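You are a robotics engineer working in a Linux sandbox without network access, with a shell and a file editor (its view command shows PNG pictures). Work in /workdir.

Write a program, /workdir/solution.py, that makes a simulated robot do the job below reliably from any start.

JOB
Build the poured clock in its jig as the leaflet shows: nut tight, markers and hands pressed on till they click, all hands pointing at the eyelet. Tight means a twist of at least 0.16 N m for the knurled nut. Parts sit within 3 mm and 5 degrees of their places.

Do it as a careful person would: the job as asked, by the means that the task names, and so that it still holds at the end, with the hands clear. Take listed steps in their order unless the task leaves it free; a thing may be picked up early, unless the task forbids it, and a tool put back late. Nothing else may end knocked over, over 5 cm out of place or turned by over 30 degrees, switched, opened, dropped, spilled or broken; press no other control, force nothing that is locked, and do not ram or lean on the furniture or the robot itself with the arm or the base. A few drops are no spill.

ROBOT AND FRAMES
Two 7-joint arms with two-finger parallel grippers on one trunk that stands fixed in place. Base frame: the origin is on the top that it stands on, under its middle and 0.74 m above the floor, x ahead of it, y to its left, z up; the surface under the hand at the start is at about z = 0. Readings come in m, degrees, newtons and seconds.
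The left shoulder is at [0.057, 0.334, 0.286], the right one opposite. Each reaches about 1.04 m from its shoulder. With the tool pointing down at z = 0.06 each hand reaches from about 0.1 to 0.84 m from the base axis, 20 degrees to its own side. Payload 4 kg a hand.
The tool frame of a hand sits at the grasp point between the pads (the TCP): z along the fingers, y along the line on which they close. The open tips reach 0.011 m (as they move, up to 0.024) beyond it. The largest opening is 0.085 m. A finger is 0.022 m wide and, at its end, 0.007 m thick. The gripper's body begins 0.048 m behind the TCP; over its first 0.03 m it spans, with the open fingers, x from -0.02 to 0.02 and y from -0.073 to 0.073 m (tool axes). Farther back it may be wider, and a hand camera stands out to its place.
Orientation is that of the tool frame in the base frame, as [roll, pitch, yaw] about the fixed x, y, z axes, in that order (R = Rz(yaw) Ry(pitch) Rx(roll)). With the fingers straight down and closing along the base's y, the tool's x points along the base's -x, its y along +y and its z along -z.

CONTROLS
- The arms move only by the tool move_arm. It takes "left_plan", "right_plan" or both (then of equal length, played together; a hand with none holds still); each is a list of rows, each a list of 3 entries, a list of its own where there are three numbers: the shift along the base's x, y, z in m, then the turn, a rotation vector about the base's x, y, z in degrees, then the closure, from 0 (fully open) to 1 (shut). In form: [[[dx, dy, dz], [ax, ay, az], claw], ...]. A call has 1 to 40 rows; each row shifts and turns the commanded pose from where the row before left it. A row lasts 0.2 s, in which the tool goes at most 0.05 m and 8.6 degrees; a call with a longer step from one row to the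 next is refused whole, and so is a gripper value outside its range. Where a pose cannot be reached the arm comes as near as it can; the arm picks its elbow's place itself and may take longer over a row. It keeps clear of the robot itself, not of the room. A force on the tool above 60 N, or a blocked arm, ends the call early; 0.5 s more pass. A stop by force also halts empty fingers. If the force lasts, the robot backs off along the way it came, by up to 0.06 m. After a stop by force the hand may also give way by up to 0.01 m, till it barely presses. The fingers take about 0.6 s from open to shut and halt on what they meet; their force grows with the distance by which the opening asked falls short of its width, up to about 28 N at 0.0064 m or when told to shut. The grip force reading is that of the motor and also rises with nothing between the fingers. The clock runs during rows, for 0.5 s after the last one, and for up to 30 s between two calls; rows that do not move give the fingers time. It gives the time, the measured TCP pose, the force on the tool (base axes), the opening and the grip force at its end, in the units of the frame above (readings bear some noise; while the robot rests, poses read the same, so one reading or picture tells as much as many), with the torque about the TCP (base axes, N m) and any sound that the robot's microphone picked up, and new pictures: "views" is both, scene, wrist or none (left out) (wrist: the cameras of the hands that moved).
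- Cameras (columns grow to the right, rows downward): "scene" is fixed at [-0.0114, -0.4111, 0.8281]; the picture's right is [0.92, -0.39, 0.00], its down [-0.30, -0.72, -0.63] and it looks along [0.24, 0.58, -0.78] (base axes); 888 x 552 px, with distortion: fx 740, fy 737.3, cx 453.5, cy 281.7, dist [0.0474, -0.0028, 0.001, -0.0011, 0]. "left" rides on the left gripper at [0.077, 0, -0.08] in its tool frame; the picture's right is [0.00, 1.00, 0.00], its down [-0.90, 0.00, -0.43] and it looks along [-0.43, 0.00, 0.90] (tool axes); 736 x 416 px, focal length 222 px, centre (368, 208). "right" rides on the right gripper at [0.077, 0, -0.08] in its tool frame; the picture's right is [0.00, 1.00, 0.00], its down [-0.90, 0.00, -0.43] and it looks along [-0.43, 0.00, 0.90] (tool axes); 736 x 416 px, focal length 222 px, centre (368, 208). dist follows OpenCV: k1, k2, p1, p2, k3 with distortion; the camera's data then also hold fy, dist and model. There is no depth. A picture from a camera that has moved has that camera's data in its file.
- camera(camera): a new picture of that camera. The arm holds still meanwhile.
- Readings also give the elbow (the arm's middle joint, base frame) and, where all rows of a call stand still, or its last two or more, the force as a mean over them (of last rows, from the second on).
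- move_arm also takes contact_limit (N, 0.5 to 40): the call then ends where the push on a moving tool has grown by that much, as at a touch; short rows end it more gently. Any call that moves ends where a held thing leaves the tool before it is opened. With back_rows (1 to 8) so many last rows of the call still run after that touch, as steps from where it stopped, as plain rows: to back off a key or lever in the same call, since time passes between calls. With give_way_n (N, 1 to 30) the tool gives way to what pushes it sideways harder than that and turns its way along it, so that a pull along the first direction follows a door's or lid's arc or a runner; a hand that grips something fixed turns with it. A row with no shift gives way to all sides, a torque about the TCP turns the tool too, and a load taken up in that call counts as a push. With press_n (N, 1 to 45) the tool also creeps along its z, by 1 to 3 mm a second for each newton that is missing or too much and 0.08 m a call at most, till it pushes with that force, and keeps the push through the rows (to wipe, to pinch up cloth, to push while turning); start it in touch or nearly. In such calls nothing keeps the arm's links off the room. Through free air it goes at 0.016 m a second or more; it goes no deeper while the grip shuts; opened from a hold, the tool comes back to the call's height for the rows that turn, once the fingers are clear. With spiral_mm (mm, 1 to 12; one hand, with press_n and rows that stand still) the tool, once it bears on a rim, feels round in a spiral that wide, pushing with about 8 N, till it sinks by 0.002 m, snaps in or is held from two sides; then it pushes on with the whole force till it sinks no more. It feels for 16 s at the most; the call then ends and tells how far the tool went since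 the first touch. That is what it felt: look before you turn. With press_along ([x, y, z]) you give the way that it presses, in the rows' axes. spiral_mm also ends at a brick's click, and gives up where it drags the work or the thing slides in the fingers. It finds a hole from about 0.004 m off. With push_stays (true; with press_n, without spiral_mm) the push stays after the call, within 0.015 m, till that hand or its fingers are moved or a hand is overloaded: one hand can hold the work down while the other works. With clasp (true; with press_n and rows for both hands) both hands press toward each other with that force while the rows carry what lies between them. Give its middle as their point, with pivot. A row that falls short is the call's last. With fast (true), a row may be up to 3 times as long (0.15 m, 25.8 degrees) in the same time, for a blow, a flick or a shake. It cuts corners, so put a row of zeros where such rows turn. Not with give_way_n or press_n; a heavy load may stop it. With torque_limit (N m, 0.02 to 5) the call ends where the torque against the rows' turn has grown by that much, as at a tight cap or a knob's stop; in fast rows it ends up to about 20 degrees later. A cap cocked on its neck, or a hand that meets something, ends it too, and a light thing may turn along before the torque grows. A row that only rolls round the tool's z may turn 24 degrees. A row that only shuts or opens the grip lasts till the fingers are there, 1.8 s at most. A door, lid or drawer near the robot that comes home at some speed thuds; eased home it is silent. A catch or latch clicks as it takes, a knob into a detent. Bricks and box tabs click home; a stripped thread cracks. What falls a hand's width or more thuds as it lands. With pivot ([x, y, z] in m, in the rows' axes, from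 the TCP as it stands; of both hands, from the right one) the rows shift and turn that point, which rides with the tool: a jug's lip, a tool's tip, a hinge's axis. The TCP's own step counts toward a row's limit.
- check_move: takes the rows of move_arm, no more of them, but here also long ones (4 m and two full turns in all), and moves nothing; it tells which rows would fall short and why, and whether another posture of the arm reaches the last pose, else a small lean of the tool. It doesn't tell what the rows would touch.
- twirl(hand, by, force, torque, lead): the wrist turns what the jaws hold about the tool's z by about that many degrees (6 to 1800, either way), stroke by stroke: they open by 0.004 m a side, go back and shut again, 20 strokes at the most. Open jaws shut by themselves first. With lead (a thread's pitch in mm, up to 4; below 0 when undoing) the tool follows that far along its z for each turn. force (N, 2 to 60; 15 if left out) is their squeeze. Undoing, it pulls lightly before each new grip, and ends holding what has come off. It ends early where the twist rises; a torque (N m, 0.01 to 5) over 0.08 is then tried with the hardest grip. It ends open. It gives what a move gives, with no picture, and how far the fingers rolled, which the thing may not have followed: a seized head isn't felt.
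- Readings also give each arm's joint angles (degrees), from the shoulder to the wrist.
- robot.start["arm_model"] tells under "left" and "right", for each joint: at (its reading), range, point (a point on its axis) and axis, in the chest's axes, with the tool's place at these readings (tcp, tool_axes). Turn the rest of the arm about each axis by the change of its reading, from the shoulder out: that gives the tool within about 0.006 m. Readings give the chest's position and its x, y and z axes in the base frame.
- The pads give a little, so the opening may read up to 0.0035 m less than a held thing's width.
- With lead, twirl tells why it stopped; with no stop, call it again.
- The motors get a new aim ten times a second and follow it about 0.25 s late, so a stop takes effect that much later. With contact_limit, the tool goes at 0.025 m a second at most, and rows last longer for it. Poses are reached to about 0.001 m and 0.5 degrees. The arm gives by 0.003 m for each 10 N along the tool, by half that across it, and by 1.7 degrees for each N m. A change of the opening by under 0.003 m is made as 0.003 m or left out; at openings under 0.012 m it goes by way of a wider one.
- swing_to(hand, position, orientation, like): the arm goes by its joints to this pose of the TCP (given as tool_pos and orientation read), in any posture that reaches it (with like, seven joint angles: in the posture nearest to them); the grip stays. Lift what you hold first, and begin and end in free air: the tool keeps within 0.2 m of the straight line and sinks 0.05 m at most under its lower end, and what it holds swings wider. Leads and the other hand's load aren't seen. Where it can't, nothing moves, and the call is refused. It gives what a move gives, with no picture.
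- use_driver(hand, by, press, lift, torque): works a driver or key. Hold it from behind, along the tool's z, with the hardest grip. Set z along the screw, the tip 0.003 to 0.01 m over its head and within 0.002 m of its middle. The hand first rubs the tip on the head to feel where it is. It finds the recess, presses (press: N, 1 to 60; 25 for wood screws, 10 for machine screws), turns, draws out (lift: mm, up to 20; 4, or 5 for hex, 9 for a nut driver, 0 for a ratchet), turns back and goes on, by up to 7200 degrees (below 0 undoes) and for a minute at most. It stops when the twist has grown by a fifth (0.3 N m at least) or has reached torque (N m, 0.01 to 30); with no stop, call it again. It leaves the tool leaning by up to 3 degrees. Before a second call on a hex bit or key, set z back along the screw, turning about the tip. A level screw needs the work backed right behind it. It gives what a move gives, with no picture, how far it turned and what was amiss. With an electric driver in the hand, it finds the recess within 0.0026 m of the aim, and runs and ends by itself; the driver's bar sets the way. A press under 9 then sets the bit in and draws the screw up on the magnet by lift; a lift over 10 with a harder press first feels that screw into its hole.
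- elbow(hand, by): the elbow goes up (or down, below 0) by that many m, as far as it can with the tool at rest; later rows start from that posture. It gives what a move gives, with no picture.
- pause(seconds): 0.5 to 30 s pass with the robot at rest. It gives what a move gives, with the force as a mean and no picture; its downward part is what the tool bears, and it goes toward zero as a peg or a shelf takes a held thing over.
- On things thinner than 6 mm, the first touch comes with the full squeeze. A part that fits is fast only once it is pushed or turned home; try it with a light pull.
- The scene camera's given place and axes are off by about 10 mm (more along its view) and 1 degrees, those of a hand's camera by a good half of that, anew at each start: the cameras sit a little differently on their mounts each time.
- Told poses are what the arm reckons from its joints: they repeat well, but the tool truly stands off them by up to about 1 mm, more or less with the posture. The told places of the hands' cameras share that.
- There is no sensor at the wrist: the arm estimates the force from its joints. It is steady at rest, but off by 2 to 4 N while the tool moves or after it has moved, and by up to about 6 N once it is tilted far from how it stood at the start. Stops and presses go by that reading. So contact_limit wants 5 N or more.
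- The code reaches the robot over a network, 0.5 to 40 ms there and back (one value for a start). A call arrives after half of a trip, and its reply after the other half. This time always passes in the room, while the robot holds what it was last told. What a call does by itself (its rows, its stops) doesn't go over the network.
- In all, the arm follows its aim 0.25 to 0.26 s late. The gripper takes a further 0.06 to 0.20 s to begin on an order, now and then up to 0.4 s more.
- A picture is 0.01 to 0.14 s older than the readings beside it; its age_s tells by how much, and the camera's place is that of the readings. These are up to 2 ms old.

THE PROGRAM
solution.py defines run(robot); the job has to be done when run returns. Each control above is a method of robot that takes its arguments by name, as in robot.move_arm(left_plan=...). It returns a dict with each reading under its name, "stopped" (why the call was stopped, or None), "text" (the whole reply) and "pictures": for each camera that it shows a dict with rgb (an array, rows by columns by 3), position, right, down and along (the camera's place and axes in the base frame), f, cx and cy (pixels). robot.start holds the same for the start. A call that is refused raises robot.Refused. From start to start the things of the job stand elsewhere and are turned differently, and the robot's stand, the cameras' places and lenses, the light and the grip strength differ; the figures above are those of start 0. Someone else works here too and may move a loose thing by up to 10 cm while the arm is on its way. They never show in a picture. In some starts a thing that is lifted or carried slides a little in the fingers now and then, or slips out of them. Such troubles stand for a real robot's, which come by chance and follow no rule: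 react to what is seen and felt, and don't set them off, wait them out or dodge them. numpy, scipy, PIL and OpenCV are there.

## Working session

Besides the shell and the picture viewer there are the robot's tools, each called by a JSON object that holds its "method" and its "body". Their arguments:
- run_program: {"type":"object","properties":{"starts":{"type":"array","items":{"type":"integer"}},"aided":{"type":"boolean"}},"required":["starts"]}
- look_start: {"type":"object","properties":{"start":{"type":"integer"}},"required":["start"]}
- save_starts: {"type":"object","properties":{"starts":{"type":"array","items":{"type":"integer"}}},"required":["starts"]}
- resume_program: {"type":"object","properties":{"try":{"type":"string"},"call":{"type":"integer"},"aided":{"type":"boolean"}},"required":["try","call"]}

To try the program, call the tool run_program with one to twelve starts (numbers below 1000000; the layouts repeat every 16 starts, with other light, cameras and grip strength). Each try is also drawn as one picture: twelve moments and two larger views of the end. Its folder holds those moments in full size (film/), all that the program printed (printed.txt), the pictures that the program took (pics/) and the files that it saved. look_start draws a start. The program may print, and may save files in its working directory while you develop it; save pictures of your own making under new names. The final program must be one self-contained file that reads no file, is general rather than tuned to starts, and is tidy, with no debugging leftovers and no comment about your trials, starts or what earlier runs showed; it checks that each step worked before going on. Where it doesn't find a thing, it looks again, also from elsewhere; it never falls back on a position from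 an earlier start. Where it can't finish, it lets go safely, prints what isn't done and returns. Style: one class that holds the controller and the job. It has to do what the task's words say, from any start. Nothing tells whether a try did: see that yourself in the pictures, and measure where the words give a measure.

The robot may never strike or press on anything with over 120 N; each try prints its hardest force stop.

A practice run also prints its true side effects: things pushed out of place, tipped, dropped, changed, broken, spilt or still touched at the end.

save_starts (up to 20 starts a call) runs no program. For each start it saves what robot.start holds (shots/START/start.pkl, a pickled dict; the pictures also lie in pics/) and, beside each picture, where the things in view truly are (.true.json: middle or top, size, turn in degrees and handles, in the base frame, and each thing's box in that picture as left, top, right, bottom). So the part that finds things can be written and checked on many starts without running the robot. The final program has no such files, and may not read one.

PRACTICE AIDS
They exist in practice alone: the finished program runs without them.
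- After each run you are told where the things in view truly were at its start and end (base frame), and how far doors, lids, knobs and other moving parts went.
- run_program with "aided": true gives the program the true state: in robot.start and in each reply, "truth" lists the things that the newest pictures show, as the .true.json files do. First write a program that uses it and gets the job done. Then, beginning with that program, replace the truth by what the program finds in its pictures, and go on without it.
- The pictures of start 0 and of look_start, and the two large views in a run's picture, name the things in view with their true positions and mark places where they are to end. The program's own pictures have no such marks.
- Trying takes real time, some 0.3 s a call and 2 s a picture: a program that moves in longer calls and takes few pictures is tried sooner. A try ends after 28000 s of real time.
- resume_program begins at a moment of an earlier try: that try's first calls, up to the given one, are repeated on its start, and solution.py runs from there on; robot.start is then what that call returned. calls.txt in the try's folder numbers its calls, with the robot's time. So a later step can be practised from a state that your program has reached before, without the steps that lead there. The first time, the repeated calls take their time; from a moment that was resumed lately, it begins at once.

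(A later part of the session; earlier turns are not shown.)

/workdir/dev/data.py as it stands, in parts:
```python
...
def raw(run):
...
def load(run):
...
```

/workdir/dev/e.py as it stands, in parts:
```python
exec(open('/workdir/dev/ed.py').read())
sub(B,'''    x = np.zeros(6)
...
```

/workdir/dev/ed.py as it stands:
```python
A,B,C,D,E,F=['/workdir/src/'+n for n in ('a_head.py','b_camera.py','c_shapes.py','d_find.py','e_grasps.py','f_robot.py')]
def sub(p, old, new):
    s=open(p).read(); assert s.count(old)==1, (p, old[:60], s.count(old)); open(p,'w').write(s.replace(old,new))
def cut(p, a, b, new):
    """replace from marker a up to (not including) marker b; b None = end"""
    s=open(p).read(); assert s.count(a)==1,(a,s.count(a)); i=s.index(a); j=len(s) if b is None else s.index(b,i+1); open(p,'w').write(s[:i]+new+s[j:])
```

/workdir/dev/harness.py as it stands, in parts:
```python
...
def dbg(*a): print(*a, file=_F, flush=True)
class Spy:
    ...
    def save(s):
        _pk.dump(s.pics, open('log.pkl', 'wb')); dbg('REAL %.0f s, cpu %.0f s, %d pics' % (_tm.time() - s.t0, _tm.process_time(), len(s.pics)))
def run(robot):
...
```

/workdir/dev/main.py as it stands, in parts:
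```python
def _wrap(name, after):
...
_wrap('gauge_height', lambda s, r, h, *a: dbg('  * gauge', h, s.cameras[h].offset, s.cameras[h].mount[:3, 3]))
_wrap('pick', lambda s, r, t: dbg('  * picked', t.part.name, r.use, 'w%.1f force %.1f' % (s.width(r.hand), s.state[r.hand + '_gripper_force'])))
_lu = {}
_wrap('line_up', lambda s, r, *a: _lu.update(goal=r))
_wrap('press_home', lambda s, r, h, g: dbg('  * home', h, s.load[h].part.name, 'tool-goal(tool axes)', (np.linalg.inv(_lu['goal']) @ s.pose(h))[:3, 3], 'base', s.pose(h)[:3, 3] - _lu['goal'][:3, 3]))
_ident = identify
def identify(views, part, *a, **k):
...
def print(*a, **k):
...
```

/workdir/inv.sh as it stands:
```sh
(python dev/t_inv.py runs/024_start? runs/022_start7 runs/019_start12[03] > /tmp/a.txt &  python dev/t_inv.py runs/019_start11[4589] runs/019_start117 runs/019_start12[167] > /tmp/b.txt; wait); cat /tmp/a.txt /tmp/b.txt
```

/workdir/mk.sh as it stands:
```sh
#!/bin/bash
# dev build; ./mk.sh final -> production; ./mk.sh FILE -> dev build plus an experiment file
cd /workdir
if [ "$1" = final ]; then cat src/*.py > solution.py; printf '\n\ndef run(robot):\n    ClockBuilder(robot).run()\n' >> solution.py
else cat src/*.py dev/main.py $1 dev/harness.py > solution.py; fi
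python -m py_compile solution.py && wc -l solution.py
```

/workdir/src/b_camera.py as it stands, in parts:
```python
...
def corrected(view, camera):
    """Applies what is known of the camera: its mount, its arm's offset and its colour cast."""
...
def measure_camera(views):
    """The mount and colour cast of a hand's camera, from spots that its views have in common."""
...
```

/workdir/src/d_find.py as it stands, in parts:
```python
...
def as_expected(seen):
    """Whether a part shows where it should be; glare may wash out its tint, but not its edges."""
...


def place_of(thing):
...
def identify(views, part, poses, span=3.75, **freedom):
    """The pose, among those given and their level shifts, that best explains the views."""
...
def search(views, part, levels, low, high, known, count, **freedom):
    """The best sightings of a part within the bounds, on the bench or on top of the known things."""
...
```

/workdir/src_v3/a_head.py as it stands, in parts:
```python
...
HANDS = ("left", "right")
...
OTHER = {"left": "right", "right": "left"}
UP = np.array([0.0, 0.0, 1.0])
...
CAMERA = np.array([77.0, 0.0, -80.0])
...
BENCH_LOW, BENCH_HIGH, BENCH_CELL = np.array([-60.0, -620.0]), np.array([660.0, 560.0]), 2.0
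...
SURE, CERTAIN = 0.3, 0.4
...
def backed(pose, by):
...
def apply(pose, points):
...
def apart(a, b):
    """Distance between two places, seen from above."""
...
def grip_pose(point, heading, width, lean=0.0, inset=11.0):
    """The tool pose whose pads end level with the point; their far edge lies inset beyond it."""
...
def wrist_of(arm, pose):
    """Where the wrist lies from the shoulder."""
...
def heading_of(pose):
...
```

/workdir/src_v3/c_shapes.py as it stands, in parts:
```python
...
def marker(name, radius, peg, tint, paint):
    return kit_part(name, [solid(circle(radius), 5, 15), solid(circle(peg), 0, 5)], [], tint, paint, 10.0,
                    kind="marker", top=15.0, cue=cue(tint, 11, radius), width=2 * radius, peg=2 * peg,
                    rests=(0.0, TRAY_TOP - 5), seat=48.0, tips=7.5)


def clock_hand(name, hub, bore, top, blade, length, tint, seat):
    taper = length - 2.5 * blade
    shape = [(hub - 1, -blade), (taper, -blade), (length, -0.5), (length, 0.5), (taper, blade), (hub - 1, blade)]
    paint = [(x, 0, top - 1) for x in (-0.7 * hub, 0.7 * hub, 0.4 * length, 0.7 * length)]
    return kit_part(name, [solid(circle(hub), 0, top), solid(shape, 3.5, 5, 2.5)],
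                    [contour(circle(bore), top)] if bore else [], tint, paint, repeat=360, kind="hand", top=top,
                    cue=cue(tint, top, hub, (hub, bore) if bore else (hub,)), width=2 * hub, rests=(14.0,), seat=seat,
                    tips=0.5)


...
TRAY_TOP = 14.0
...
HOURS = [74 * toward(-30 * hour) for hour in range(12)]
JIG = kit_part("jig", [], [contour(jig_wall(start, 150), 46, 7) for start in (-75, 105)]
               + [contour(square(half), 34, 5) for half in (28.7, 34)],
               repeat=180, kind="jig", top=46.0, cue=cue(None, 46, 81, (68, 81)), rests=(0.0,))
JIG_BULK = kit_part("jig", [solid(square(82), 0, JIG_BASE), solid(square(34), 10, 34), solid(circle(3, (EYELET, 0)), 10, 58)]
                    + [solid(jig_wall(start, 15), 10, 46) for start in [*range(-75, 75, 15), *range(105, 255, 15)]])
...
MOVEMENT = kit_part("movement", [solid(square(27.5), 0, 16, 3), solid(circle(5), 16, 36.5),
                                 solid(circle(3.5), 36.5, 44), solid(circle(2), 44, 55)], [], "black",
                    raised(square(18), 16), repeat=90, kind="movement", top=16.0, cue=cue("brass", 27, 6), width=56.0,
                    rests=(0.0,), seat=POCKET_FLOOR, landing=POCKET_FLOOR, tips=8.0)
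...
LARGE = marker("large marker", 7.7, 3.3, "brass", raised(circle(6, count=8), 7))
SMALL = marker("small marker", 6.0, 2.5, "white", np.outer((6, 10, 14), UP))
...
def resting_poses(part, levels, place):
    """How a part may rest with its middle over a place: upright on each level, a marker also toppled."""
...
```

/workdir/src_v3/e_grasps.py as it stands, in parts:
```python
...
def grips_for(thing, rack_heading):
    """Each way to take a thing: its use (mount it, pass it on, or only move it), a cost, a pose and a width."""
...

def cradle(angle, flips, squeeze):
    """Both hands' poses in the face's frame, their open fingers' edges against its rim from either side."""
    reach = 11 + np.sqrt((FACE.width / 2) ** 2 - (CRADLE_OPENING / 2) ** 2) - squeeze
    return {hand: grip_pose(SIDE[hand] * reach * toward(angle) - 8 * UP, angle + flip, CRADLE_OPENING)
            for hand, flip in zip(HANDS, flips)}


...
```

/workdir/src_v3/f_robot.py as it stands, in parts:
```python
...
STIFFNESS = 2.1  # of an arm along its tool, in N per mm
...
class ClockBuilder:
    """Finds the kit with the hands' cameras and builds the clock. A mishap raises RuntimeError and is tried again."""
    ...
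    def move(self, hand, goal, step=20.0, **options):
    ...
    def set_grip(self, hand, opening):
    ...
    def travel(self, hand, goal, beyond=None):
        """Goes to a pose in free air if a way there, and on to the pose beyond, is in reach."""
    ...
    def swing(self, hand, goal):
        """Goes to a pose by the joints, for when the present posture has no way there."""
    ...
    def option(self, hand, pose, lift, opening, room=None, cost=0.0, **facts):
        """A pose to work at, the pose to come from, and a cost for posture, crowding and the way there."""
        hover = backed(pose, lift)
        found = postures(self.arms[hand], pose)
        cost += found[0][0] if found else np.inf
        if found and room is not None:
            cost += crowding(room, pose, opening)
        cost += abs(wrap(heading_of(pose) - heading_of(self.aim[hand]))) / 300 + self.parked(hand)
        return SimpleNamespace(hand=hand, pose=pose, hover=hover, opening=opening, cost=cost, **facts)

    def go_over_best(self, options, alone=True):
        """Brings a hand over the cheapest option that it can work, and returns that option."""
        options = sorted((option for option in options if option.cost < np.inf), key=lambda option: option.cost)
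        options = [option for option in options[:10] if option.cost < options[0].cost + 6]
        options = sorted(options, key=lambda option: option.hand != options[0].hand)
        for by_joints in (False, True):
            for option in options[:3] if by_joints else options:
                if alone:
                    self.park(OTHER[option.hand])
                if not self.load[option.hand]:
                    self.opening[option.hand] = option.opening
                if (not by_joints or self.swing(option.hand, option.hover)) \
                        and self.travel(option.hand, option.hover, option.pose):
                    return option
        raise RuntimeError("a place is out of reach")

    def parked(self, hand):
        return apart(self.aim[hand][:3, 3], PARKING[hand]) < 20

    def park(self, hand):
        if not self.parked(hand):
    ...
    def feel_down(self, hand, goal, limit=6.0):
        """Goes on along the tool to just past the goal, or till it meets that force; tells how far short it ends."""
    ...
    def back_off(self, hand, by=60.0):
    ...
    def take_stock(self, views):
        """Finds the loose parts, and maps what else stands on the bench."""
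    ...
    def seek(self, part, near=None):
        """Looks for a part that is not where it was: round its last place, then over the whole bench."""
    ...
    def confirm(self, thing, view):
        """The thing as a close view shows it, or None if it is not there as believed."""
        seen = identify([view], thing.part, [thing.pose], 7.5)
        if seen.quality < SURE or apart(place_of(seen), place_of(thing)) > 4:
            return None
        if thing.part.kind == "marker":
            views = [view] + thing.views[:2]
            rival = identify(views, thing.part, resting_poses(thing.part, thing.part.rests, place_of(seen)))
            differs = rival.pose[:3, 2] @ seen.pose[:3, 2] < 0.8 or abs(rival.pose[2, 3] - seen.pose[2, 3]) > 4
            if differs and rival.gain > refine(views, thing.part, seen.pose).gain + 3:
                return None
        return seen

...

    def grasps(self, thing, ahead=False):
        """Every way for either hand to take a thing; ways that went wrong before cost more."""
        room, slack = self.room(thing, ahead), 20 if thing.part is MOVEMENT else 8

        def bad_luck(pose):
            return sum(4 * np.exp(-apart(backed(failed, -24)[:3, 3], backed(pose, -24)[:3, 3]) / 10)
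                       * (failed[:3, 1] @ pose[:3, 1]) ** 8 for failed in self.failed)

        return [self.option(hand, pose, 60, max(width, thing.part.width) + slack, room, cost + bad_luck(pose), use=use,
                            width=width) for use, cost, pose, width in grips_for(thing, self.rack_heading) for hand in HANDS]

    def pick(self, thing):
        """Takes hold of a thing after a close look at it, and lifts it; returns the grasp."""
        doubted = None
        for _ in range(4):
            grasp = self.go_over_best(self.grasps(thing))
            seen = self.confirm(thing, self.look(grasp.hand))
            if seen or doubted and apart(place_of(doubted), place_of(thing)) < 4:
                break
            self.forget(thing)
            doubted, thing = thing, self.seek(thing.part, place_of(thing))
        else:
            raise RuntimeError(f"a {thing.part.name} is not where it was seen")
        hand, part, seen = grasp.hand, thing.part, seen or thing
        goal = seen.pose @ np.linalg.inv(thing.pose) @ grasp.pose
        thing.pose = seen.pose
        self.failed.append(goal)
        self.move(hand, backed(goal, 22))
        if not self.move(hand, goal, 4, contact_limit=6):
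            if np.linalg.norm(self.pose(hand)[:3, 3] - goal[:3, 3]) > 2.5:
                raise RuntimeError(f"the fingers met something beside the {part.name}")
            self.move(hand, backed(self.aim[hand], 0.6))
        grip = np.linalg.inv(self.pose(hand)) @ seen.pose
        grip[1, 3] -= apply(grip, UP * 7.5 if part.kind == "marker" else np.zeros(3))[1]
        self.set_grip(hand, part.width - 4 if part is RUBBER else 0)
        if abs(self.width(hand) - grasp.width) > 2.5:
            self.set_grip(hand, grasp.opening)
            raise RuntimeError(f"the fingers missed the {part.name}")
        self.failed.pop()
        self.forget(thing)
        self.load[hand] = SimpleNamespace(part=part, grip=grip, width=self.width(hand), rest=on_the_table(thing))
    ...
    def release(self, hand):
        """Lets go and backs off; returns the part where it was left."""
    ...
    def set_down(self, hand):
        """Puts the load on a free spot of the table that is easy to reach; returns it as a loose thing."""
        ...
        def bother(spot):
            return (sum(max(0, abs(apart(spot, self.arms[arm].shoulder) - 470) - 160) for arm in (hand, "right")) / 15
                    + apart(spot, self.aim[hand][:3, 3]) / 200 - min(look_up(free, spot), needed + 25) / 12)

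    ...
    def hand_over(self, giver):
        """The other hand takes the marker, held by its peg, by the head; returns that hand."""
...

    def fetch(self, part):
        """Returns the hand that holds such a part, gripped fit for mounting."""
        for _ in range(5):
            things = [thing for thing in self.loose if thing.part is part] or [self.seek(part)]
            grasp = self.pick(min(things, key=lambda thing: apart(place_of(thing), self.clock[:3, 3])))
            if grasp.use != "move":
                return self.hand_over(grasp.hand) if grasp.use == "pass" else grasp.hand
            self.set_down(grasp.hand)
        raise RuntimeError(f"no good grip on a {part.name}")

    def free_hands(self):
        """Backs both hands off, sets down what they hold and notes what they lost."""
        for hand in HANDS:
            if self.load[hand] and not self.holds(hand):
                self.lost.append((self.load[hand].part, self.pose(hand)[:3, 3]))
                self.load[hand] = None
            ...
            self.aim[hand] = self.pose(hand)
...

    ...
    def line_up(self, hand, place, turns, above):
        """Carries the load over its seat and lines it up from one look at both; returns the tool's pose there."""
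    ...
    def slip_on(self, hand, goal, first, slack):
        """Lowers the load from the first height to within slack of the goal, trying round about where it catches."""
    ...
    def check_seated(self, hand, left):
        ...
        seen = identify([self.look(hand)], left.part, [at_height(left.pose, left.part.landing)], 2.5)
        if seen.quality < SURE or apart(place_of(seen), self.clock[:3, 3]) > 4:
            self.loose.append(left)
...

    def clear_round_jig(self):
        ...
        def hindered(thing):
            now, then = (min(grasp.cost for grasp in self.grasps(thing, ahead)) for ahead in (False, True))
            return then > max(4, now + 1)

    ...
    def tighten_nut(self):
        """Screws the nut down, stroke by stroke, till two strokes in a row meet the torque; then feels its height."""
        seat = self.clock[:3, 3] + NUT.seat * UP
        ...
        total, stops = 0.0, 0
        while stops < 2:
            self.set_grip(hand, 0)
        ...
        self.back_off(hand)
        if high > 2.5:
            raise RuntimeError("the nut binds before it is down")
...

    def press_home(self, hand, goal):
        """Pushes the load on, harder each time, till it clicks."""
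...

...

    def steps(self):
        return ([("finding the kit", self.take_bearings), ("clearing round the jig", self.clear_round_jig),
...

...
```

```bash
cd /workdir && python - <<'E'
exec(open('/workdir/dev/ed.py').read())
sub(F,'''        cost += found[0][0] if found else np.inf
''','''        cost += found[0][0] if found else np.inf
        cost += max(0, 155 - np.hypot(*wrist_of(self.arms[OTHER[hand]], pose)[:2])) / 5
''')
cut(F,'''    def go_over_best(''','''    def parked(''','''    def go_over_best(self, options, alone=True):
        """Brings a hand over the cheapest option that it can work, and returns that option."""
        cheapest = min((option.cost for option in options), default=np.inf)
        options, order = [option for option in options if option.cost < cheapest + 8], []
        while options and len(order) < 12:
            best = min(options, key=lambda option: option.cost + sum(likeness(option, tried) for tried in order))
            order.append(best)
            options = [option for option in options if option is not best]
        for by_joints in (False, True):
            for option in order[:3] if by_joints else order:
                if alone:
                    self.park(OTHER[option.hand])
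                if not self.load[option.hand]:
                    self.opening[option.hand] = option.opening
                if (not by_joints or self.swing(option.hand, option.hover)) \\
                        and self.travel(option.hand, option.hover, option.pose):
                    return option
        raise RuntimeError("a place is out of reach")

''')
sub(E,'''def cradle(''','''def likeness(first, second):
    """How much two options are bound to fail together: the same hand, with its wrist and camera at like places."""
    wrists, cameras = (np.linalg.norm(apply(first.pose, point) - apply(second.pose, point))
                       for point in (-300 * UP, CAMERA))
    return (first.hand == second.hand) * (np.exp(-wrists / 60) + 2 * np.exp(-cameras / 40))


def cradle(''')
sub(F,'''        if seen.quality < SURE or apart(place_of(seen), place_of(thing)) > 4:
            return None
        if thing.part.kind == "marker":
            views = [view] + thing.views[:2]
            rival = identify(views, thing.part, resting_poses(thing.part, thing.part.rests, place_of(seen)))
''','''        if not as_expected(seen) or apart(place_of(seen), place_of(thing)) > 4:
            return None
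        if thing.part.kind == "marker":
            views, levels = [view] + thing.views[:2], thing.part.rests if thing.views else [0.0]
            rival = identify(views, thing.part, resting_poses(thing.part, levels, place_of(seen)))
''')
sub(F,'''        if seen.quality < SURE or apart(place_of(seen), self.clock[:3, 3]) > 4:''','''        if not as_expected(seen) or apart(place_of(seen), self.clock[:3, 3]) > 4:''')
cut(F,'''    def grasps(self''','''    def pick(''','''    def grasps(self, thing, able=HANDS, ahead=False):
        """Every way for either hand to take a thing. It costs more if it went wrong before, or if it leaves the
        thing in a hand that is not able to mount it."""
        room, slack = self.room(thing, ahead), 20 if thing.part is MOVEMENT else 8

        def extra(hand, use, pose):
            detour = use != "move" and (OTHER[hand] if use == "pass" else hand) not in able
            return 3 * detour + sum(4 * np.exp(-apart(backed(failed, -24)[:3, 3], backed(pose, -24)[:3, 3]) / 10)
                                    * (failed[:3, 1] @ pose[:3, 1]) ** 8 for failed in self.failed)

        return [self.option(hand, pose, 60, max(width, thing.part.width) + slack, room, cost + extra(hand, use, pose),
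                            use=use, width=width)
                for use, cost, pose, width in grips_for(thing, self.rack_heading) for hand in HANDS]

''')
sub(F,"def pick(self, thing):","def pick(self, thing, able=HANDS):")
sub(F,"self.go_over_best(self.grasps(thing))","self.go_over_best(self.grasps(thing, able))")
sub(F,'''        if not self.move(hand, goal, 4, contact_limit=6):
            if np.linalg.norm(self.pose(hand)[:3, 3] - goal[:3, 3]) > 2.5:
                raise RuntimeError(f"the fingers met something beside the {part.name}")
            self.move(hand, backed(self.aim[hand], 0.6))
''','''        free = self.move(hand, goal, 4, contact_limit=6)
        if np.linalg.norm(self.pose(hand)[:3, 3] - goal[:3, 3]) > (4 if free else 2.5):
            raise RuntimeError(f"the fingers did not get down beside the {part.name}")
        if not free:
            self.move(hand, backed(self.aim[hand], 0.6))
''')
sub(F,'''for arm in (hand, "right")) / 15''','''for arm in HANDS) / 15''')
cut(F,'''    def fetch(self''','''    def free_hands(''','''    def fetch(self, part, place=np.zeros(3)):
        """Returns the hand that holds such a part, gripped fit for mounting it at that place of the clock."""
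        point = apply(self.clock, place + UP * (part.seat + part.tips))
        costs = {hand: min(self.option(hand, grip_pose(point, heading, part.width), 0, 0).cost
                           for heading in range(0, 360, 30)) for hand in HANDS}
        able = [hand for hand in HANDS if costs[hand] < min(costs.values()) + 5]
        for _ in range(5):
            things = [thing for thing in self.loose if thing.part is part] or [self.seek(part)]
            grasp = self.pick(min(things, key=lambda thing: apart(place_of(thing), self.clock[:3, 3])), able)
            hand = self.hand_over(grasp.hand) if grasp.use == "pass" else grasp.hand
            if grasp.use != "move" and hand in able:
                return hand
            self.set_down(hand)
        raise RuntimeError(f"no good grip on a {part.name}")

''')
sub(F,"self.grasps(thing, ahead))","self.grasps(thing, HANDS, ahead))")
sub(F,'''till two strokes in a row meet the torque''','''till three strokes in a row meet the torque''')
sub(F,"while stops < 2:","while stops < 3:")
cut(F,'''    def press_home(''','''    def steps(''','''    def push(self, hand, pose, force):
        """Pushes with that force on what the tool touches at the pose, then eases off; tells whether it clicked."""
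        self.move(hand, backed(pose, -force / STIFFNESS), 1.5)
        self.move(hand, self.pose(hand), 3)
        return self.clicked

    def press_home(self, hand, goal):
        """Pushes the load on till it clicks; if it slides in the fingers first, the fingertips press on its top."""
        part, seat = self.load[hand].part, goal @ self.load[hand].grip
        self.push(hand, goal, 18)
        placed = self.release(hand)
        if not self.clicked:
            top = grip_pose(apply(seat, UP * part.top), heading_of(goal), part.straddle)
            self.set_grip(hand, part.straddle)
            self.move(hand, backed(top, 8))
            self.feel_down(hand, top)
            any(self.clicked or self.push(hand, top, force) for force in (22, 32))
            self.back_off(hand)
        if not self.clicked:
            self.loose.append(placed)
            raise RuntimeError(f"the {part.name} does not click")
        self.built.append(placed)

    def mount_marker(self, hour):
        hand = self.fetch(SMALL if hour % 3 else LARGE, HOURS[hour])
        goal = self.line_up(hand, HOURS[hour], range(0, 360, 20), 72)
        self.press_home(hand, self.slip_on(hand, goal, 8, 3.8))

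    def mount_hand(self, part):
        hand = self.fetch(part)
        goal = self.line_up(hand, np.zeros(3), [0], 95)
        self.press_home(hand, self.slip_on(hand, goal, 86 - part.seat, 3.5))

''')
sub(C,"rests=(0.0, TRAY_TOP - 5), seat=48.0, tips=7.5)","rests=(0.0, TRAY_TOP - 5), seat=48.0, tips=7.5, straddle=0.0)")
sub(C,'''                    tips=0.5)''','''                    tips=0.5, straddle=bore + hub / 2 if bore else 0.0)''')
E
grep -n "straddle" src/*.py; python - <<'E'
import re,glob
# heights felt on the tightened nut
for d in sorted(glob.glob('/workdir/runs/02[58]*')):
    try: L=open(d+'/dbg.txt').read()
    except: continue
    m=re.findall(r'short ([-\d.]+) \(\) \w+\n[^\n]*\n==== step 8',L)
    if m: print(d[-10:],m)
E
grep -h "short\|home" runs/028_start2[2467]/dbg.txt | grep -v check | grep -B1 home | grep -v "^--" | paste - - | awk '{print $3,$5,$8,$9,$10,$(NF-3),$(NF-2),$(NF-1),$NF}' | head -40
```

```text
src/c_shapes.py:82:                    rests=(0.0, TRAY_TOP - 5), seat=48.0, tips=7.5, straddle=0.0)
src/c_shapes.py:92:                    tips=0.5, straddle=bore + hub / 2 if bore else 0.0)
src/f_robot.py:656:            top = grip_pose(apply(seat, UP * part.top), heading_of(goal), part.straddle)
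src/f_robot.py:657:            self.set_grip(hand, part.straddle)
28_start22 ['-0.1']
28_start24 ['0.1']
28_start26 ['-0.3']
28_start27 ['0.2']
2.0 False left large marker base [0.5 0. 0.7]
1.1 False right large marker base [-0.1 -0.2 -0.2]
1.3 False right large marker base [0.6 0.5 0.2]
2.2 False left large marker [-0.6 0.1 -1. ]
1.8 False left large marker [ 0.1 -0.3 -0.1]
2.4 False left large marker [ 0.5 -0.8 -1.4]
1.4 False left large marker base [-0.2 0. -0.8]
1.4 False left large marker [ 0.5 -0. -0.6]
1.0 False left large marker [ 0.5 -0.2 -2.6]
2.4 False left small marker [ 0.4 0. -1.4]
1.0 False left small marker [ 0. 0.4 -1.1]
1.4 False left small marker [0.2 0. 0. ]
1.6 False left small marker [ 0.3 -0.4 0.1]
1.1 False left small marker [ 0.4 -0.6 -2.2]
1.2 False right small marker [ 0.8 0.5 -1.3]
1.2 False right small marker base [-0.4 0.4 -0.4]
1.2 False left small marker base [-0.6 -0.6 -0.4]
0.8 False left hour hand [ 0.6 0. -1.5]
1.7 False left minute hand [ 1.9 -0.8 -0.3]
1.9 False left second hand base [-0.1 -0.5 -0.3]
1.5 False right large marker base [0.3 0.3 0.3]
1.1 False right large marker base [-0.4 0.7 -0.2]
0.9 False left large marker base [-0.4 -0.1 -0.5]
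```

```bash
cd /workdir && python - <<'E'
exec(open('/workdir/dev/ed.py').read())
sub(C,"straddle=bore + hub / 2 if bore else 0.0","straddle=2 * bore + 2.5 if bore else 0.0")
sub(F,'''            any(self.clicked or self.push(hand, top, force) for force in (22, 32))
''','''            for force in (22, 32):
                if not self.clicked:
                    self.push(hand, top, force)
''')
sub(F,'''then eases off; tells whether it clicked."""''','''then eases off."""''')
sub(F,'''        self.move(hand, self.pose(hand), 3)
        return self.clicked
''','''        self.move(hand, self.pose(hand), 3)
''')
sub(F,"if high > 2.5:","if high > 1.8:")
M='/workdir/dev/main.py'
cut(M,"_wrap('press_home'","_ident = ","_wrap('push', lambda s, r, h, g, f: dbg('  * push', h, f, s.clicked, 'base', s.pose(h)[:3, 3] - (_lu['goal'] if s.load[h] else g)[:3, 3]))\n")
sub(M,"_wrap('pick', lambda s, r, t:","_wrap('pick', lambda s, r, t, *a:")
H='/workdir/dev/harness.py'
sub(H,"dbg('REAL %.0f s, cpu %.0f s, %d pics' % (_tm.time() - s.t0, _tm.process_time(), len(s.pics)))","dbg('REAL %.0f s, cpu %.0f s, %d pics, %.0f MB' % (_tm.time() - s.t0, _tm.process_time(), len(s.pics), __import__('resource').getrusage(0).ru_maxrss / 1000))")
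E
./mk.sh && cat > /tmp/m.py <<'E'
exec(open('/workdir/dev/data.py').read())
import resource
print(resource.getrusage(0).ru_maxrss/1000)
run='/workdir/runs/028_start22'
V=[v for v in raw(run) if v.n<=95]; cal=pickle.load(open(run+'/cal.pkl','rb'))
t=time.time()
measure_camera([v for v in V if v.hand=='right']); print('cal',resource.getrusage(0).ru_maxrss/1000,time.time()-t)
for v in V: corrected(v,cal[v.hand])
b=ClockBuilder.__new__(ClockBuilder); jig=search(V,JIG,[0],BENCH_LOW,BENCH_HIGH,[],1)[0]
b.built=[SimpleNamespace(part=JIG_BULK,pose=jig.pose)]; b.leaflet=545; b.take_stock(V); print(len(V),len(b.loose),resource.getrusage(0).ru_maxrss/1000,time.time()-t)
E
python /tmp/m.py; bash inv.sh
```

```text
1576 solution.py
97.216
cal 309.8 2.219956159591675
27 20 312.948 23.704787731170654
rt0  70| 54| 62| 64| 73| 73| 82| 77| 66 59 55 60| 61 61 59 58 56 57 56 53 27s
rt1  57| 53| 47| 53| 58| 56| 79| 72| 60 57 57 59| 58 54 50 50 50 45 44 41 24s
rt2  71| 62| 66| 69| 81| 70| 67| 60| 69 74 69 67| 67 69 66 64 65 64 60 58 23s
rt3  50| 59| 63| 69| 79| 62| 70| 76| 63 65 61 62| 66 60 59 56 53 53 52 51 32X(481,-368) 23s
rt4  69| 70| 68| 65| 77| 69| 71| 56| 72 73 69 67 35X(458,-440)| 70 66 68 67 62 60 58 50 25s
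rt7  65| 48| 66| 64| 83| 68| 78| 73| 67 64 62 58 31X(456,-485)| 67 59 60 58 61 58 57 52 30s
120  63| 56| 63| 65| 72| 65| 72| 76| 69 65 66 62| 72 64 62 62 59 59 55 46WRONG(104[ 243. -305.    7.]) 23s
123  59| 49| 67| 68| 71| 67| 67| 73| 67 58 61 54| 73 65 61 59 56 59 57 51 21s
114  46| 53| 47| 68| 71| 44| 60| 49| 54 61 59 56| 68 70 58 57 55 55 52 52 24s
115  58| 64| 60| 63| 76| 58| 70| 69| 61 57 62 58| 65 63 63 61 56 58 56 51 22s
118  51| 38| 68| 61| 65| 54| 68| 66| 67 65 60 57| 71 66 64 59 59 58 58 56 19s
119  55| 43| 72| 73| 85| 70| 73| 63| 72 71 64 68| 70 68 65 64 62 63 63 49 22s
117  60| 65| 59| 63| 75| 69| 76| 70| 63 59 57 58| 68 57 56 56 52 50 45 44 22s
121  59| 47| 69| 79| 84| 71| 75| 78| 69 74 58 49| 70 67 69 69 65 60 59 53 26s
126  64| 73| 63| 71| 79| 66| 73| 73| 66 63 60 61| 71 65 62 60 60 56 55 53 23s
127  53| 46| 74| 67| 85| 54| 66| 76| 70 63 56 56 35X(406,-441) 32X(421,-424)| 71 67 63 64 58 56 54 52 24s
```

{"method": "run_program", "body": {"starts": [34,35,36,37,38,40,41,43], "aided": true}}

```text
start 34: the program ran to its end; ended at 791 s after 622 calls; force stops 0; side effects: none; picture: runs/029_start34/film.png
truly, at the start (base frame, m): clock movement middle [0.474, 0.228, 0.027], turned 110.0 degrees; poured clock face middle [0.278, 0.18, 0.048], turned -108.0 degrees; rubber washer middle [0.447, -0.118, 0.018], turned -67.0 degrees; steel washer middle [0.468, -0.166, 0.017], turned -67.0 degrees; large hour marker middle [0.176, -0.075, 0.008], turned 35.0 degrees; small hour marker middle [0.309, -0.101, 0.008], turned -50.0 degrees; small hour marker middle [0.317, -0.182, 0.016], turned -12.0 degrees; large hour marker middle [0.12, -0.209, 0.008], turned -168.0 degrees; small hour marker middle [0.373, -0.104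, 0.008], turned -59.0 degrees; small hour marker middle [0.161, -0.119, 0.008], turned 95.0 degrees; large hour marker middle [0.28, -0.219, 0.016], turned -90.0 degrees; small hour marker middle [0.374, -0.198, 0.008], turned 5.0 degrees; small hour marker middle [0.28, -0.143, 0.016], turned -90.0 degrees; large hour marker middle [0.362, -0.152, 0.008], turned -85.0 degrees; small hour marker middle [0.242, -0.219, 0.016], turned -90.0 degrees; small hour marker middle [0.28, -0.257, 0.016], turned -90.0 degrees
truly, at the end (base frame, m): poured clock face middle [0.315, 0.001, 0.05], turned -90.0 degrees; steel washer middle [0.315, 0.001, 0.054], turned -71.0 degrees; large hour marker middle [0.389, 0.0, 0.055], turned 18.0 degrees; small hour marker middle [0.378, -0.037, 0.055], turned -49.0 degrees; small hour marker middle [0.25, -0.036, 0.055], turned -12.0 degrees; large hour marker middle [0.315, 0.075, 0.055], turned -168.0 degrees; small hour marker middle [0.351, -0.064, 0.055], turned -59.0 degrees; small hour marker middle [0.251, 0.038, 0.055], turned 95.0 degrees; large hour marker middle [0.241, 0.001, 0.055], turned -90.0 degrees; small hour marker middle [0.278, 0.065, 0.055], turned 6.0 degrees; small hour marker middle [0.277, -0.063, 0.055], turned -70.0 degrees; large hour marker middle [0.314, -0.073, 0.055], turned -87.0 degrees; small hour marker middle [0.352, 0.065, 0.055], turned -109.0 degrees; small hour marker middle [0.379, 0.037, 0.055], turned -93.0 degrees; knurled nut middle [0.315, 0.0, 0.058], turned -89.0 degrees; hour hand middle [0.336, 0.0, 0.068], turned -90.0 degrees
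Trying again: the small marker left the fingers.
The clock is built.

start 35: the program ran to its end; ended at 1931 s after 1328 calls; force stops 0; side effects: none; picture: runs/029_start35/film.png
truly, at the start (base frame, m): clock movement middle [0.445, 0.237, 0.027], turned -35.0 degrees; poured clock face middle [0.232, 0.176, 0.048], turned -63.0 degrees; rubber washer middle [0.468, -0.167, 0.018], turned -88.0 degrees; steel washer middle [0.469, -0.219, 0.017], turned -88.0 degrees; large hour marker middle [0.161, -0.116, 0.008], turned 178.0 degrees; small hour marker middle [0.28, -0.231, 0.016], turned -90.0 degrees; small hour marker middle [0.473, -0.098, 0.008], turned 170.0 degrees; large hour marker middle [0.133, -0.296, 0.008], turned 93.0 degrees; small hour marker middle [0.375, -0.195, 0.008], turned -123.0 degrees; small hour marker middle [0.162, -0.156, 0.008], turned -151.0 degrees; large hour marker middle [0.28, -0.269, 0.016], turned -90.0 degrees; small hour marker middle [0.277, -0.365, 0.006], turned 180.0 degrees; small hour marker middle [0.124, -0.132, 0.008], turned -101.0 degrees; large hour marker middle [0.318, -0.231, 0.016], turned -90.0 degrees; small hour marker middle [0.242, -0.269, 0.016], turned -90.0 degrees; small hour marker middle [0.367, -0.277, 0.008], turned 87.0 degrees
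truly, at the end (base frame, m): clock movement middle [0.315, -0.05, 0.055], turned 0.0 degrees; poured clock face middle [0.315, -0.05, 0.05], turned -90.0 degrees; steel washer middle [0.315, -0.05, 0.054], turned -56.0 degrees; large hour marker middle [0.389, -0.05, 0.055], turned -102.0 degrees; small hour marker middle [0.28, -0.231, 0.016], turned -90.0 degrees; small hour marker middle [0.473, -0.098, 0.008], turned 170.0 degrees; small hour marker middle [0.375, -0.195, 0.008], turned -123.0 degrees; small hour marker middle [0.162, -0.156, 0.008], turned -151.0 degrees; large hour marker middle [0.241, -0.05, 0.055], turned -90.0 degrees; small hour marker middle [0.277, -0.365, 0.006], turned 180.0 degrees; small hour marker middle [0.124, -0.132, 0.008], turned -101.0 degrees; large hour marker middle [0.315, -0.124, 0.055], turned -89.0 degrees; small hour marker middle [0.242, -0.269, 0.016], turned -90.0 degrees; small hour marker middle [0.367, -0.277, 0.008], turned 87.0 degrees; knurled nut middle [0.315, -0.05, 0.058], turned -114.0 degrees; hour hand middle [0.451, 0.04, 0.017], turned -91.0 degrees
Trying again: the fingers missed the large marker.
Trying again: the fingers did not get down beside the large marker.
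Trying again: the fingers did not get down beside the large marker.
Trying again: the fingers did not get down beside the large marker.
Trying again: the fingers did not get down beside the large marker.
Trying again: the fingers did not get down beside the large marker.
Trying again: the fingers did not get down beside the large marker.
Gave up: the fingers did not get down beside the large marker. Not done: marker 9, marker 1, marker 2, marker 4, marker 5, marker 7, marker 8, marker 10, marker 11, hour hand, minute hand, second hand.

start 36: the program ran to its end; ended at 692 s after 600 calls; force stops 0; side effects: none; picture: runs/029_start36/film.png
truly, at the start (base frame, m): clock movement middle [0.362, 0.389, 0.027], turned -57.0 degrees; poured clock face middle [0.33, 0.231, 0.048], turned -84.0 degrees; rubber washer middle [0.475, -0.075, 0.018], turned -94.0 degrees; steel washer middle [0.471, -0.127, 0.017], turned -94.0 degrees; large hour marker middle [0.149, 0.032, 0.008], turned 49.0 degrees; small hour marker middle [0.323, -0.168, 0.016], turned -91.0 degrees; large hour marker middle [0.285, -0.205, 0.016], turned -10.0 degrees; small hour marker middle [0.325, -0.092, 0.016], turned -91.0 degrees; large hour marker middle [0.135, -0.098, 0.008], turned 171.0 degrees; small hour marker middle [0.323, -0.206, 0.016], turned -91.0 degrees; small hour marker middle [0.283, -0.042, 0.008], turned -109.0 degrees; large hour marker middle [0.324, -0.13, 0.016], turned -91.0 degrees; small hour marker middle [0.182, -0.054, 0.008], turned 60.0 degrees; small hour marker middle [0.182, -0.165, 0.008], turned -128.0 degrees; knurled nut middle [0.468, -0.179, 0.02], turned -94.0 degrees; hour hand middle [0.463, 0.103, 0.017],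 turned -92.0 degrees
truly, at the end (base frame, m): clock movement middle [0.316, 0.051, 0.055], turned 0.0 degrees; poured clock face middle [0.33, 0.231, 0.048], turned -84.0 degrees; rubber washer middle [0.315, 0.05, 0.046], turned -93.0 degrees; steel washer middle [0.471, -0.127, 0.017], turned -94.0 degrees; large hour marker middle [0.149, 0.032, 0.008], turned 49.0 degrees; small hour marker middle [0.088, 0.009, 0.008], turned -97.0 degrees; small hour marker middle [0.323, -0.168, 0.016], turned -91.0 degrees; large hour marker middle [0.285, -0.205, 0.016], turned -10.0 degrees; small hour marker middle [0.325, -0.092, 0.016], turned -91.0 degrees; small hour marker middle [0.085, -0.049, 0.008], turned 19.0 degrees; large hour marker middle [0.135, -0.098, 0.008], turned 171.0 degrees; small hour marker middle [0.323, -0.206, 0.016], turned -91.0 degrees; small hour marker middle [0.399, -0.079, 0.008], turned -109.0 degrees; large hour marker middle [0.324, -0.13, 0.016], turned -91.0 degrees; small hour marker middle [0.182, -0.054, 0.008], turned 60.0 degrees; small hour marker middle [0.182, -0.165, 0.008], turned -128.0 degrees
Trying again: the movement does not go on.
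Trying again: the rubber washer does not sit right.
Trying again: the fingers missed the rubber washer.
Trying again: a rubber washer was not found.
Trying again: a rubber washer was not found.
Trying again: a rubber washer was not found.
Trying again: a rubber washer was not found.
Trying again: a rubber washer was not found.
Gave up: a rubber washer was not found. Not done: rubber washer, face, steel washer, nut, tightening the nut, marker 12, marker 3, marker 6, marker 9, marker 1, marker 2, marker 4, marker 5, marker 7, marker 8, marker 10, marker 11, hour hand, minute hand, second hand.

start 37: the program ran to its end; ended at 814 s after 599 calls; force stops 0; side effects: none; picture: runs/029_start37/film.png
truly, at the start (base frame, m): clock movement middle [0.44, 0.138, 0.027], turned -103.0 degrees; poured clock face middle [0.197, 0.152, 0.048], turned -65.0 degrees; rubber washer middle [0.415, -0.185, 0.018], turned -75.0 degrees; steel washer middle [0.428, -0.235, 0.017], turned -75.0 degrees; large hour marker middle [0.242, -0.193, 0.016], turned -90.0 degrees; small hour marker middle [0.322, -0.143, 0.008], turned 12.0 degrees; small hour marker middle [0.318, -0.269, 0.016], turned -90.0 degrees; large hour marker middle [0.242, -0.307, 0.016], turned -90.0 degrees; small hour marker middle [0.275, -0.156, 0.008], turned 78.0 degrees; large hour marker middle [0.355, -0.163, 0.008], turned 116.0 degrees; small hour marker middle [0.384, -0.299, 0.006], turned -93.0 degrees; large hour marker middle [0.318, -0.231, 0.016], turned -90.0 degrees; small hour marker middle [0.242, -0.269, 0.016], turned -90.0 degrees; small hour marker middle [0.28, -0.307, 0.016], turned -90.0 degrees; knurled nut middle [0.441, -0.286, 0.02], turned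 -75.0 degrees; hour hand middle [0.451, -0.02, 0.017], turned -90.0 degrees
truly, at the end (base frame, m): poured clock face middle [0.315, -0.05, 0.05], turned -90.0 degrees; steel washer middle [0.315, -0.05, 0.054], turned -76.0 degrees; large hour marker middle [0.314, -0.124, 0.055], turned -90.0 degrees; small hour marker middle [0.351, -0.114, 0.055], turned 11.0 degrees; small hour marker middle [0.251, -0.012, 0.055], turned -65.0 degrees; large hour marker middle [0.315, 0.024, 0.055], turned -89.0 degrees; small hour marker middle [0.277, -0.114, 0.055], turned 139.0 degrees; small hour marker middle [0.379, -0.087, 0.055], turned -37.0 degrees; large hour marker middle [0.389, -0.05, 0.055], turned 135.0 degrees; small hour marker middle [0.352, 0.014, 0.055], turned 114.0 degrees; small hour marker middle [0.25, -0.086, 0.055], turned -28.0 degrees; large hour marker middle [0.241, -0.049, 0.055], turned -90.0 degrees; small hour marker middle [0.278, 0.015, 0.055], turned -90.0 degrees; small hour marker middle [0.379, -0.013, 0.055], turned -88.0 degrees; knurled nut middle [0.315, -0.05, 0.058], turned -96.0 degrees; hour hand middle [0.336, -0.05, 0.068], turned -91.0 degrees
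Trying again: the fingers missed the small marker.
The clock is built.

start 38: the program ran to its end; ended at 1082 s after 806 calls; force stops 0; side effects: none; picture: runs/029_start38/film.png
truly, at the start (base frame, m): clock movement middle [0.486, 0.124, 0.027], turned 28.0 degrees; poured clock face middle [0.241, 0.031, 0.048], turned -54.0 degrees; rubber washer middle [0.39, -0.347, 0.018], turned -57.0 degrees; steel washer middle [0.418, -0.39, 0.017], turned -57.0 degrees; large hour marker middle [0.158, -0.258, 0.008], turned 138.0 degrees; small hour marker middle [0.195, -0.365, 0.008], turned -88.0 degrees; small hour marker middle [0.318, -0.419, 0.016], turned -90.0 degrees; large hour marker middle [0.149, -0.487, 0.008], turned 38.0 degrees; small hour marker middle [0.242, -0.293, 0.008], turned 129.0 degrees; small hour marker middle [0.132, -0.425, 0.008], turned 172.0 degrees; large hour marker middle [0.139, -0.337, 0.008], turned -48.0 degrees; small hour marker middle [0.318, -0.457, 0.016], turned -90.0 degrees; small hour marker middle [0.198, -0.277, 0.008], turned 117.0 degrees; large hour marker middle [0.318, -0.381, 0.016], turned -90.0 degrees; small hour marker middle [0.242, -0.419, 0.016], turned -90.0 degrees; small hour marker middle [0.28, -0.457, 0.016], turned -90.0 degrees
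truly, at the end (base frame, m): clock movement middle [0.315, -0.2, 0.055], turned 0.0 degrees; poured clock face middle [0.315, -0.2, 0.05], turned -90.0 degrees; steel washer middle [0.315, -0.2, 0.054], turned -57.0 degrees; large hour marker middle [0.389, -0.201, 0.055], turned 117.0 degrees; small hour marker middle [0.278, -0.264, 0.055], turned 106.0 degrees; small hour marker middle [0.251, -0.237, 0.055], turned -70.0 degrees; large hour marker middle [0.315, -0.126, 0.055], turned 18.0 degrees; small hour marker middle [0.379, -0.238, 0.055], turned 129.0 degrees; small hour marker middle [0.379, -0.164, 0.055], turned 133.0 degrees; large hour marker middle [0.241, -0.2, 0.055], turned -108.0 degrees; small hour marker middle [0.278, -0.136, 0.055], turned -90.0 degrees; small hour marker middle [0.352, -0.265, 0.055], turned 117.0 degrees; large hour marker middle [0.315, -0.274, 0.055], turned -89.0 degrees; small hour marker middle [0.251, -0.163, 0.055], turned -110.0 degrees; small hour marker middle [0.352, -0.136, 0.055], turned -91.0 degrees; knurled nut middle [0.315, -0.2, 0.058], turned -87.0 degrees
Trying again: the nut binds before it is down.
Trying again: the fingers missed the small marker.
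The clock is built.

start 40: the program ran to its end; ended at 911 s after 627 calls; force stops 0; side effects: none; picture: runs/029_start40/film.png
truly, at the start (base frame, m): clock movement middle [0.489, 0.139, 0.027], turned 41.0 degrees; poured clock face middle [0.301, 0.261, 0.048], turned -119.0 degrees; rubber washer middle [0.443, -0.119, 0.018], turned -70.0 degrees; steel washer middle [0.461, -0.168, 0.017], turned -70.0 degrees; large hour marker middle [0.074, -0.09, 0.008], turned 80.0 degrees; small hour marker middle [0.12, -0.071, 0.008], turned -82.0 degrees; small hour marker middle [0.323, -0.203, 0.016], turned -87.0 degrees; large hour marker middle [0.156, -0.332, 0.008], turned 148.0 degrees; small hour marker middle [0.32, -0.127, 0.016], turned -87.0 degrees; small hour marker middle [0.282, -0.166, 0.016], turned -93.0 degrees; large hour marker middle [0.106, -0.169, 0.008], turned 142.0 degrees; small hour marker middle [0.375, -0.265, 0.008], turned -64.0 degrees; small hour marker middle [0.17, -0.074, 0.008], turned 70.0 degrees; large hour marker middle [0.368, -0.162, 0.008], turned 146.0 degrees; small hour marker middle [0.243, -0.305, 0.007], turned 156.0 degrees; small hour marker middle [0.064, -0.145, 0.008], turned -167.0 degrees
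truly, at the end (base frame, m): clock movement middle [0.315, 0.001, 0.055], turned 0.0 degrees; poured clock face middle [0.315, 0.001, 0.05], turned -91.0 degrees; steel washer middle [0.315, 0.001, 0.054], turned -71.0 degrees; large hour marker middle [0.314, -0.073, 0.055], turned 77.0 degrees; small hour marker middle [0.251, 0.039, 0.055], turned -104.0 degrees; small hour marker middle [0.25, -0.035, 0.055], turned -88.0 degrees; large hour marker middle [0.316, 0.075, 0.055], turned 67.0 degrees; small hour marker middle [0.378, -0.037, 0.055], turned -87.0 degrees; small hour marker middle [0.277, -0.062, 0.055], turned -114.0 degrees; large hour marker middle [0.241, 0.002, 0.055], turned 141.0 degrees; small hour marker middle [0.279, 0.066, 0.055], turned -63.0 degrees; small hour marker middle [0.351, -0.063, 0.055], turned 68.0 degrees; large hour marker middle [0.389, 0.0, 0.055], turned -109.0 degrees; small hour marker middle [0.379, 0.037, 0.055], turned 86.0 degrees; small hour marker middle [0.353, 0.065, 0.055], turned -168.0 degrees; knurled nut middle [0.315, 0.001, 0.058], turned -57.0 degrees
The clock is built.

start 41: the program ran to its end; ended at 775 s after 590 calls; force stops 0; side effects: none; picture: runs/029_start41/film.png
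truly, at the start (base frame, m): clock movement middle [0.444, 0.201, 0.027], turned -91.0 degrees; poured clock face middle [0.256, 0.246, 0.048], turned -121.0 degrees; rubber washer middle [0.428, -0.135, 0.018], turned -72.0 degrees; steel washer middle [0.444, -0.185, 0.017], turned -72.0 degrees; small hour marker middle [0.318, -0.219, 0.016], turned -90.0 degrees; large hour marker middle [0.249, -0.306, 0.008], turned -113.0 degrees; small hour marker middle [0.263, -0.103, 0.008], turned 162.0 degrees; small hour marker middle [0.201, -0.142, 0.008], turned 5.0 degrees; large hour marker middle [0.147, -0.189, 0.008], turned -40.0 degrees; small hour marker middle [0.318, -0.257, 0.016], turned -90.0 degrees; small hour marker middle [0.17, -0.112, 0.008], turned 74.0 degrees; large hour marker middle [0.318, -0.181, 0.016], turned -90.0 degrees; small hour marker middle [0.242, -0.219, 0.016], turned -90.0 degrees; small hour marker middle [0.31, -0.289, 0.008], turned 26.0 degrees; knurled nut middle [0.46, -0.234, 0.02], turned -72.0 degrees; hour hand middle [0.459, 0.079, 0.017], turned -86.0 degrees
truly, at the end (base frame, m): poured clock face middle [0.315, 0.0, 0.05], turned -89.0 degrees; steel washer middle [0.315, 0.0, 0.054], turned -72.0 degrees; large hour marker middle [0.316, -0.074, 0.055], turned -99.0 degrees; small hour marker middle [0.252, -0.038, 0.055], turned -80.0 degrees; small hour marker middle [0.251, 0.036, 0.055], turned -90.0 degrees; large hour marker middle [0.315, 0.074, 0.055], turned 123.0 degrees; small hour marker middle [0.38, -0.037, 0.055], turned -164.0 degrees; small hour marker middle [0.353, -0.064, 0.055], turned 6.0 degrees; large hour marker middle [0.241, -0.001, 0.055], turned -40.0 degrees; small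 hour marker middle [0.352, 0.064, 0.055], turned -90.0 degrees; small hour marker middle [0.279, -0.065, 0.055], turned 75.0 degrees; large hour marker middle [0.389, 0.0, 0.055], turned -129.0 degrees; small hour marker middle [0.278, 0.063, 0.055], turned -89.0 degrees; small hour marker middle [0.379, 0.037, 0.055], turned 27.0 degrees; knurled nut middle [0.315, 0.0, 0.058], turned -87.0 degrees; hour hand middle [0.336, 0.0, 0.068], turned -90.0 degrees
The clock is built.

start 43: the program ran to its end; ended at 794 s after 587 calls; force stops 0; side effects: none; picture: runs/029_start43/film.png
truly, at the start (base frame, m): clock movement middle [0.442, 0.11, 0.027], turned -14.0 degrees; poured clock face middle [0.219, 0.14, 0.048], turned -67.0 degrees; rubber washer middle [0.412, -0.183, 0.018], turned -78.0 degrees; steel washer middle [0.423, -0.233, 0.017], turned -78.0 degrees; small hour marker middle [0.178, -0.147, 0.008], turned -83.0 degrees; small hour marker middle [0.318, -0.269, 0.016], turned -90.0 degrees; large hour marker middle [0.137, -0.177, 0.008], turned 65.0 degrees; small hour marker middle [0.354, -0.163, 0.008], turned -128.0 degrees; small hour marker middle [0.26, -0.143, 0.008], turned 40.0 degrees; large hour marker middle [0.127, -0.256, 0.008], turned -7.0 degrees; small hour marker middle [0.318, -0.307, 0.016], turned -90.0 degrees; small hour marker middle [0.175, -0.113, 0.008], turned 144.0 degrees; large hour marker middle [0.318, -0.231, 0.016], turned -90.0 degrees; small hour marker middle [0.175, -0.243, 0.006], turned -115.0 degrees; small hour marker middle [0.28, -0.307, 0.016], turned -90.0 degrees; knurled nut middle [0.434, -0.284, 0.02], turned -78.0 degrees
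truly, at the end (base frame, m): poured clock face middle [0.315, -0.05, 0.05], turned -89.0 degrees; steel washer middle [0.315, -0.05, 0.054], turned -77.0 degrees; large hour marker middle [0.316, -0.124, 0.055], turned 104.0 degrees; small hour marker middle [0.252, -0.088, 0.055], turned -82.0 degrees; small hour marker middle [0.251, -0.014, 0.055], turned -89.0 degrees; large hour marker middle [0.241, -0.051, 0.055], turned 65.0 degrees; small hour marker middle [0.38, -0.086, 0.055], turned -127.0 degrees; small hour marker middle [0.279, -0.115, 0.055], turned 41.0 degrees; large hour marker middle [0.314, 0.024, 0.055], turned -66.0 degrees; small hour marker middle [0.352, 0.015, 0.055], turned -89.0 degrees; small hour marker middle [0.353, -0.114, 0.055], turned 145.0 degrees; large hour marker middle [0.389, -0.049, 0.055], turned -50.0 degrees; small hour marker middle [0.278, 0.014, 0.055], turned 133.0 degrees; small hour marker middle [0.379, -0.012, 0.055], turned -109.0 degrees; knurled nut middle [0.315, -0.05, 0.058], turned -98.0 degrees; hour hand middle [0.336, -0.05, 0.068], turned -91.0 degrees
The clock is built.
```

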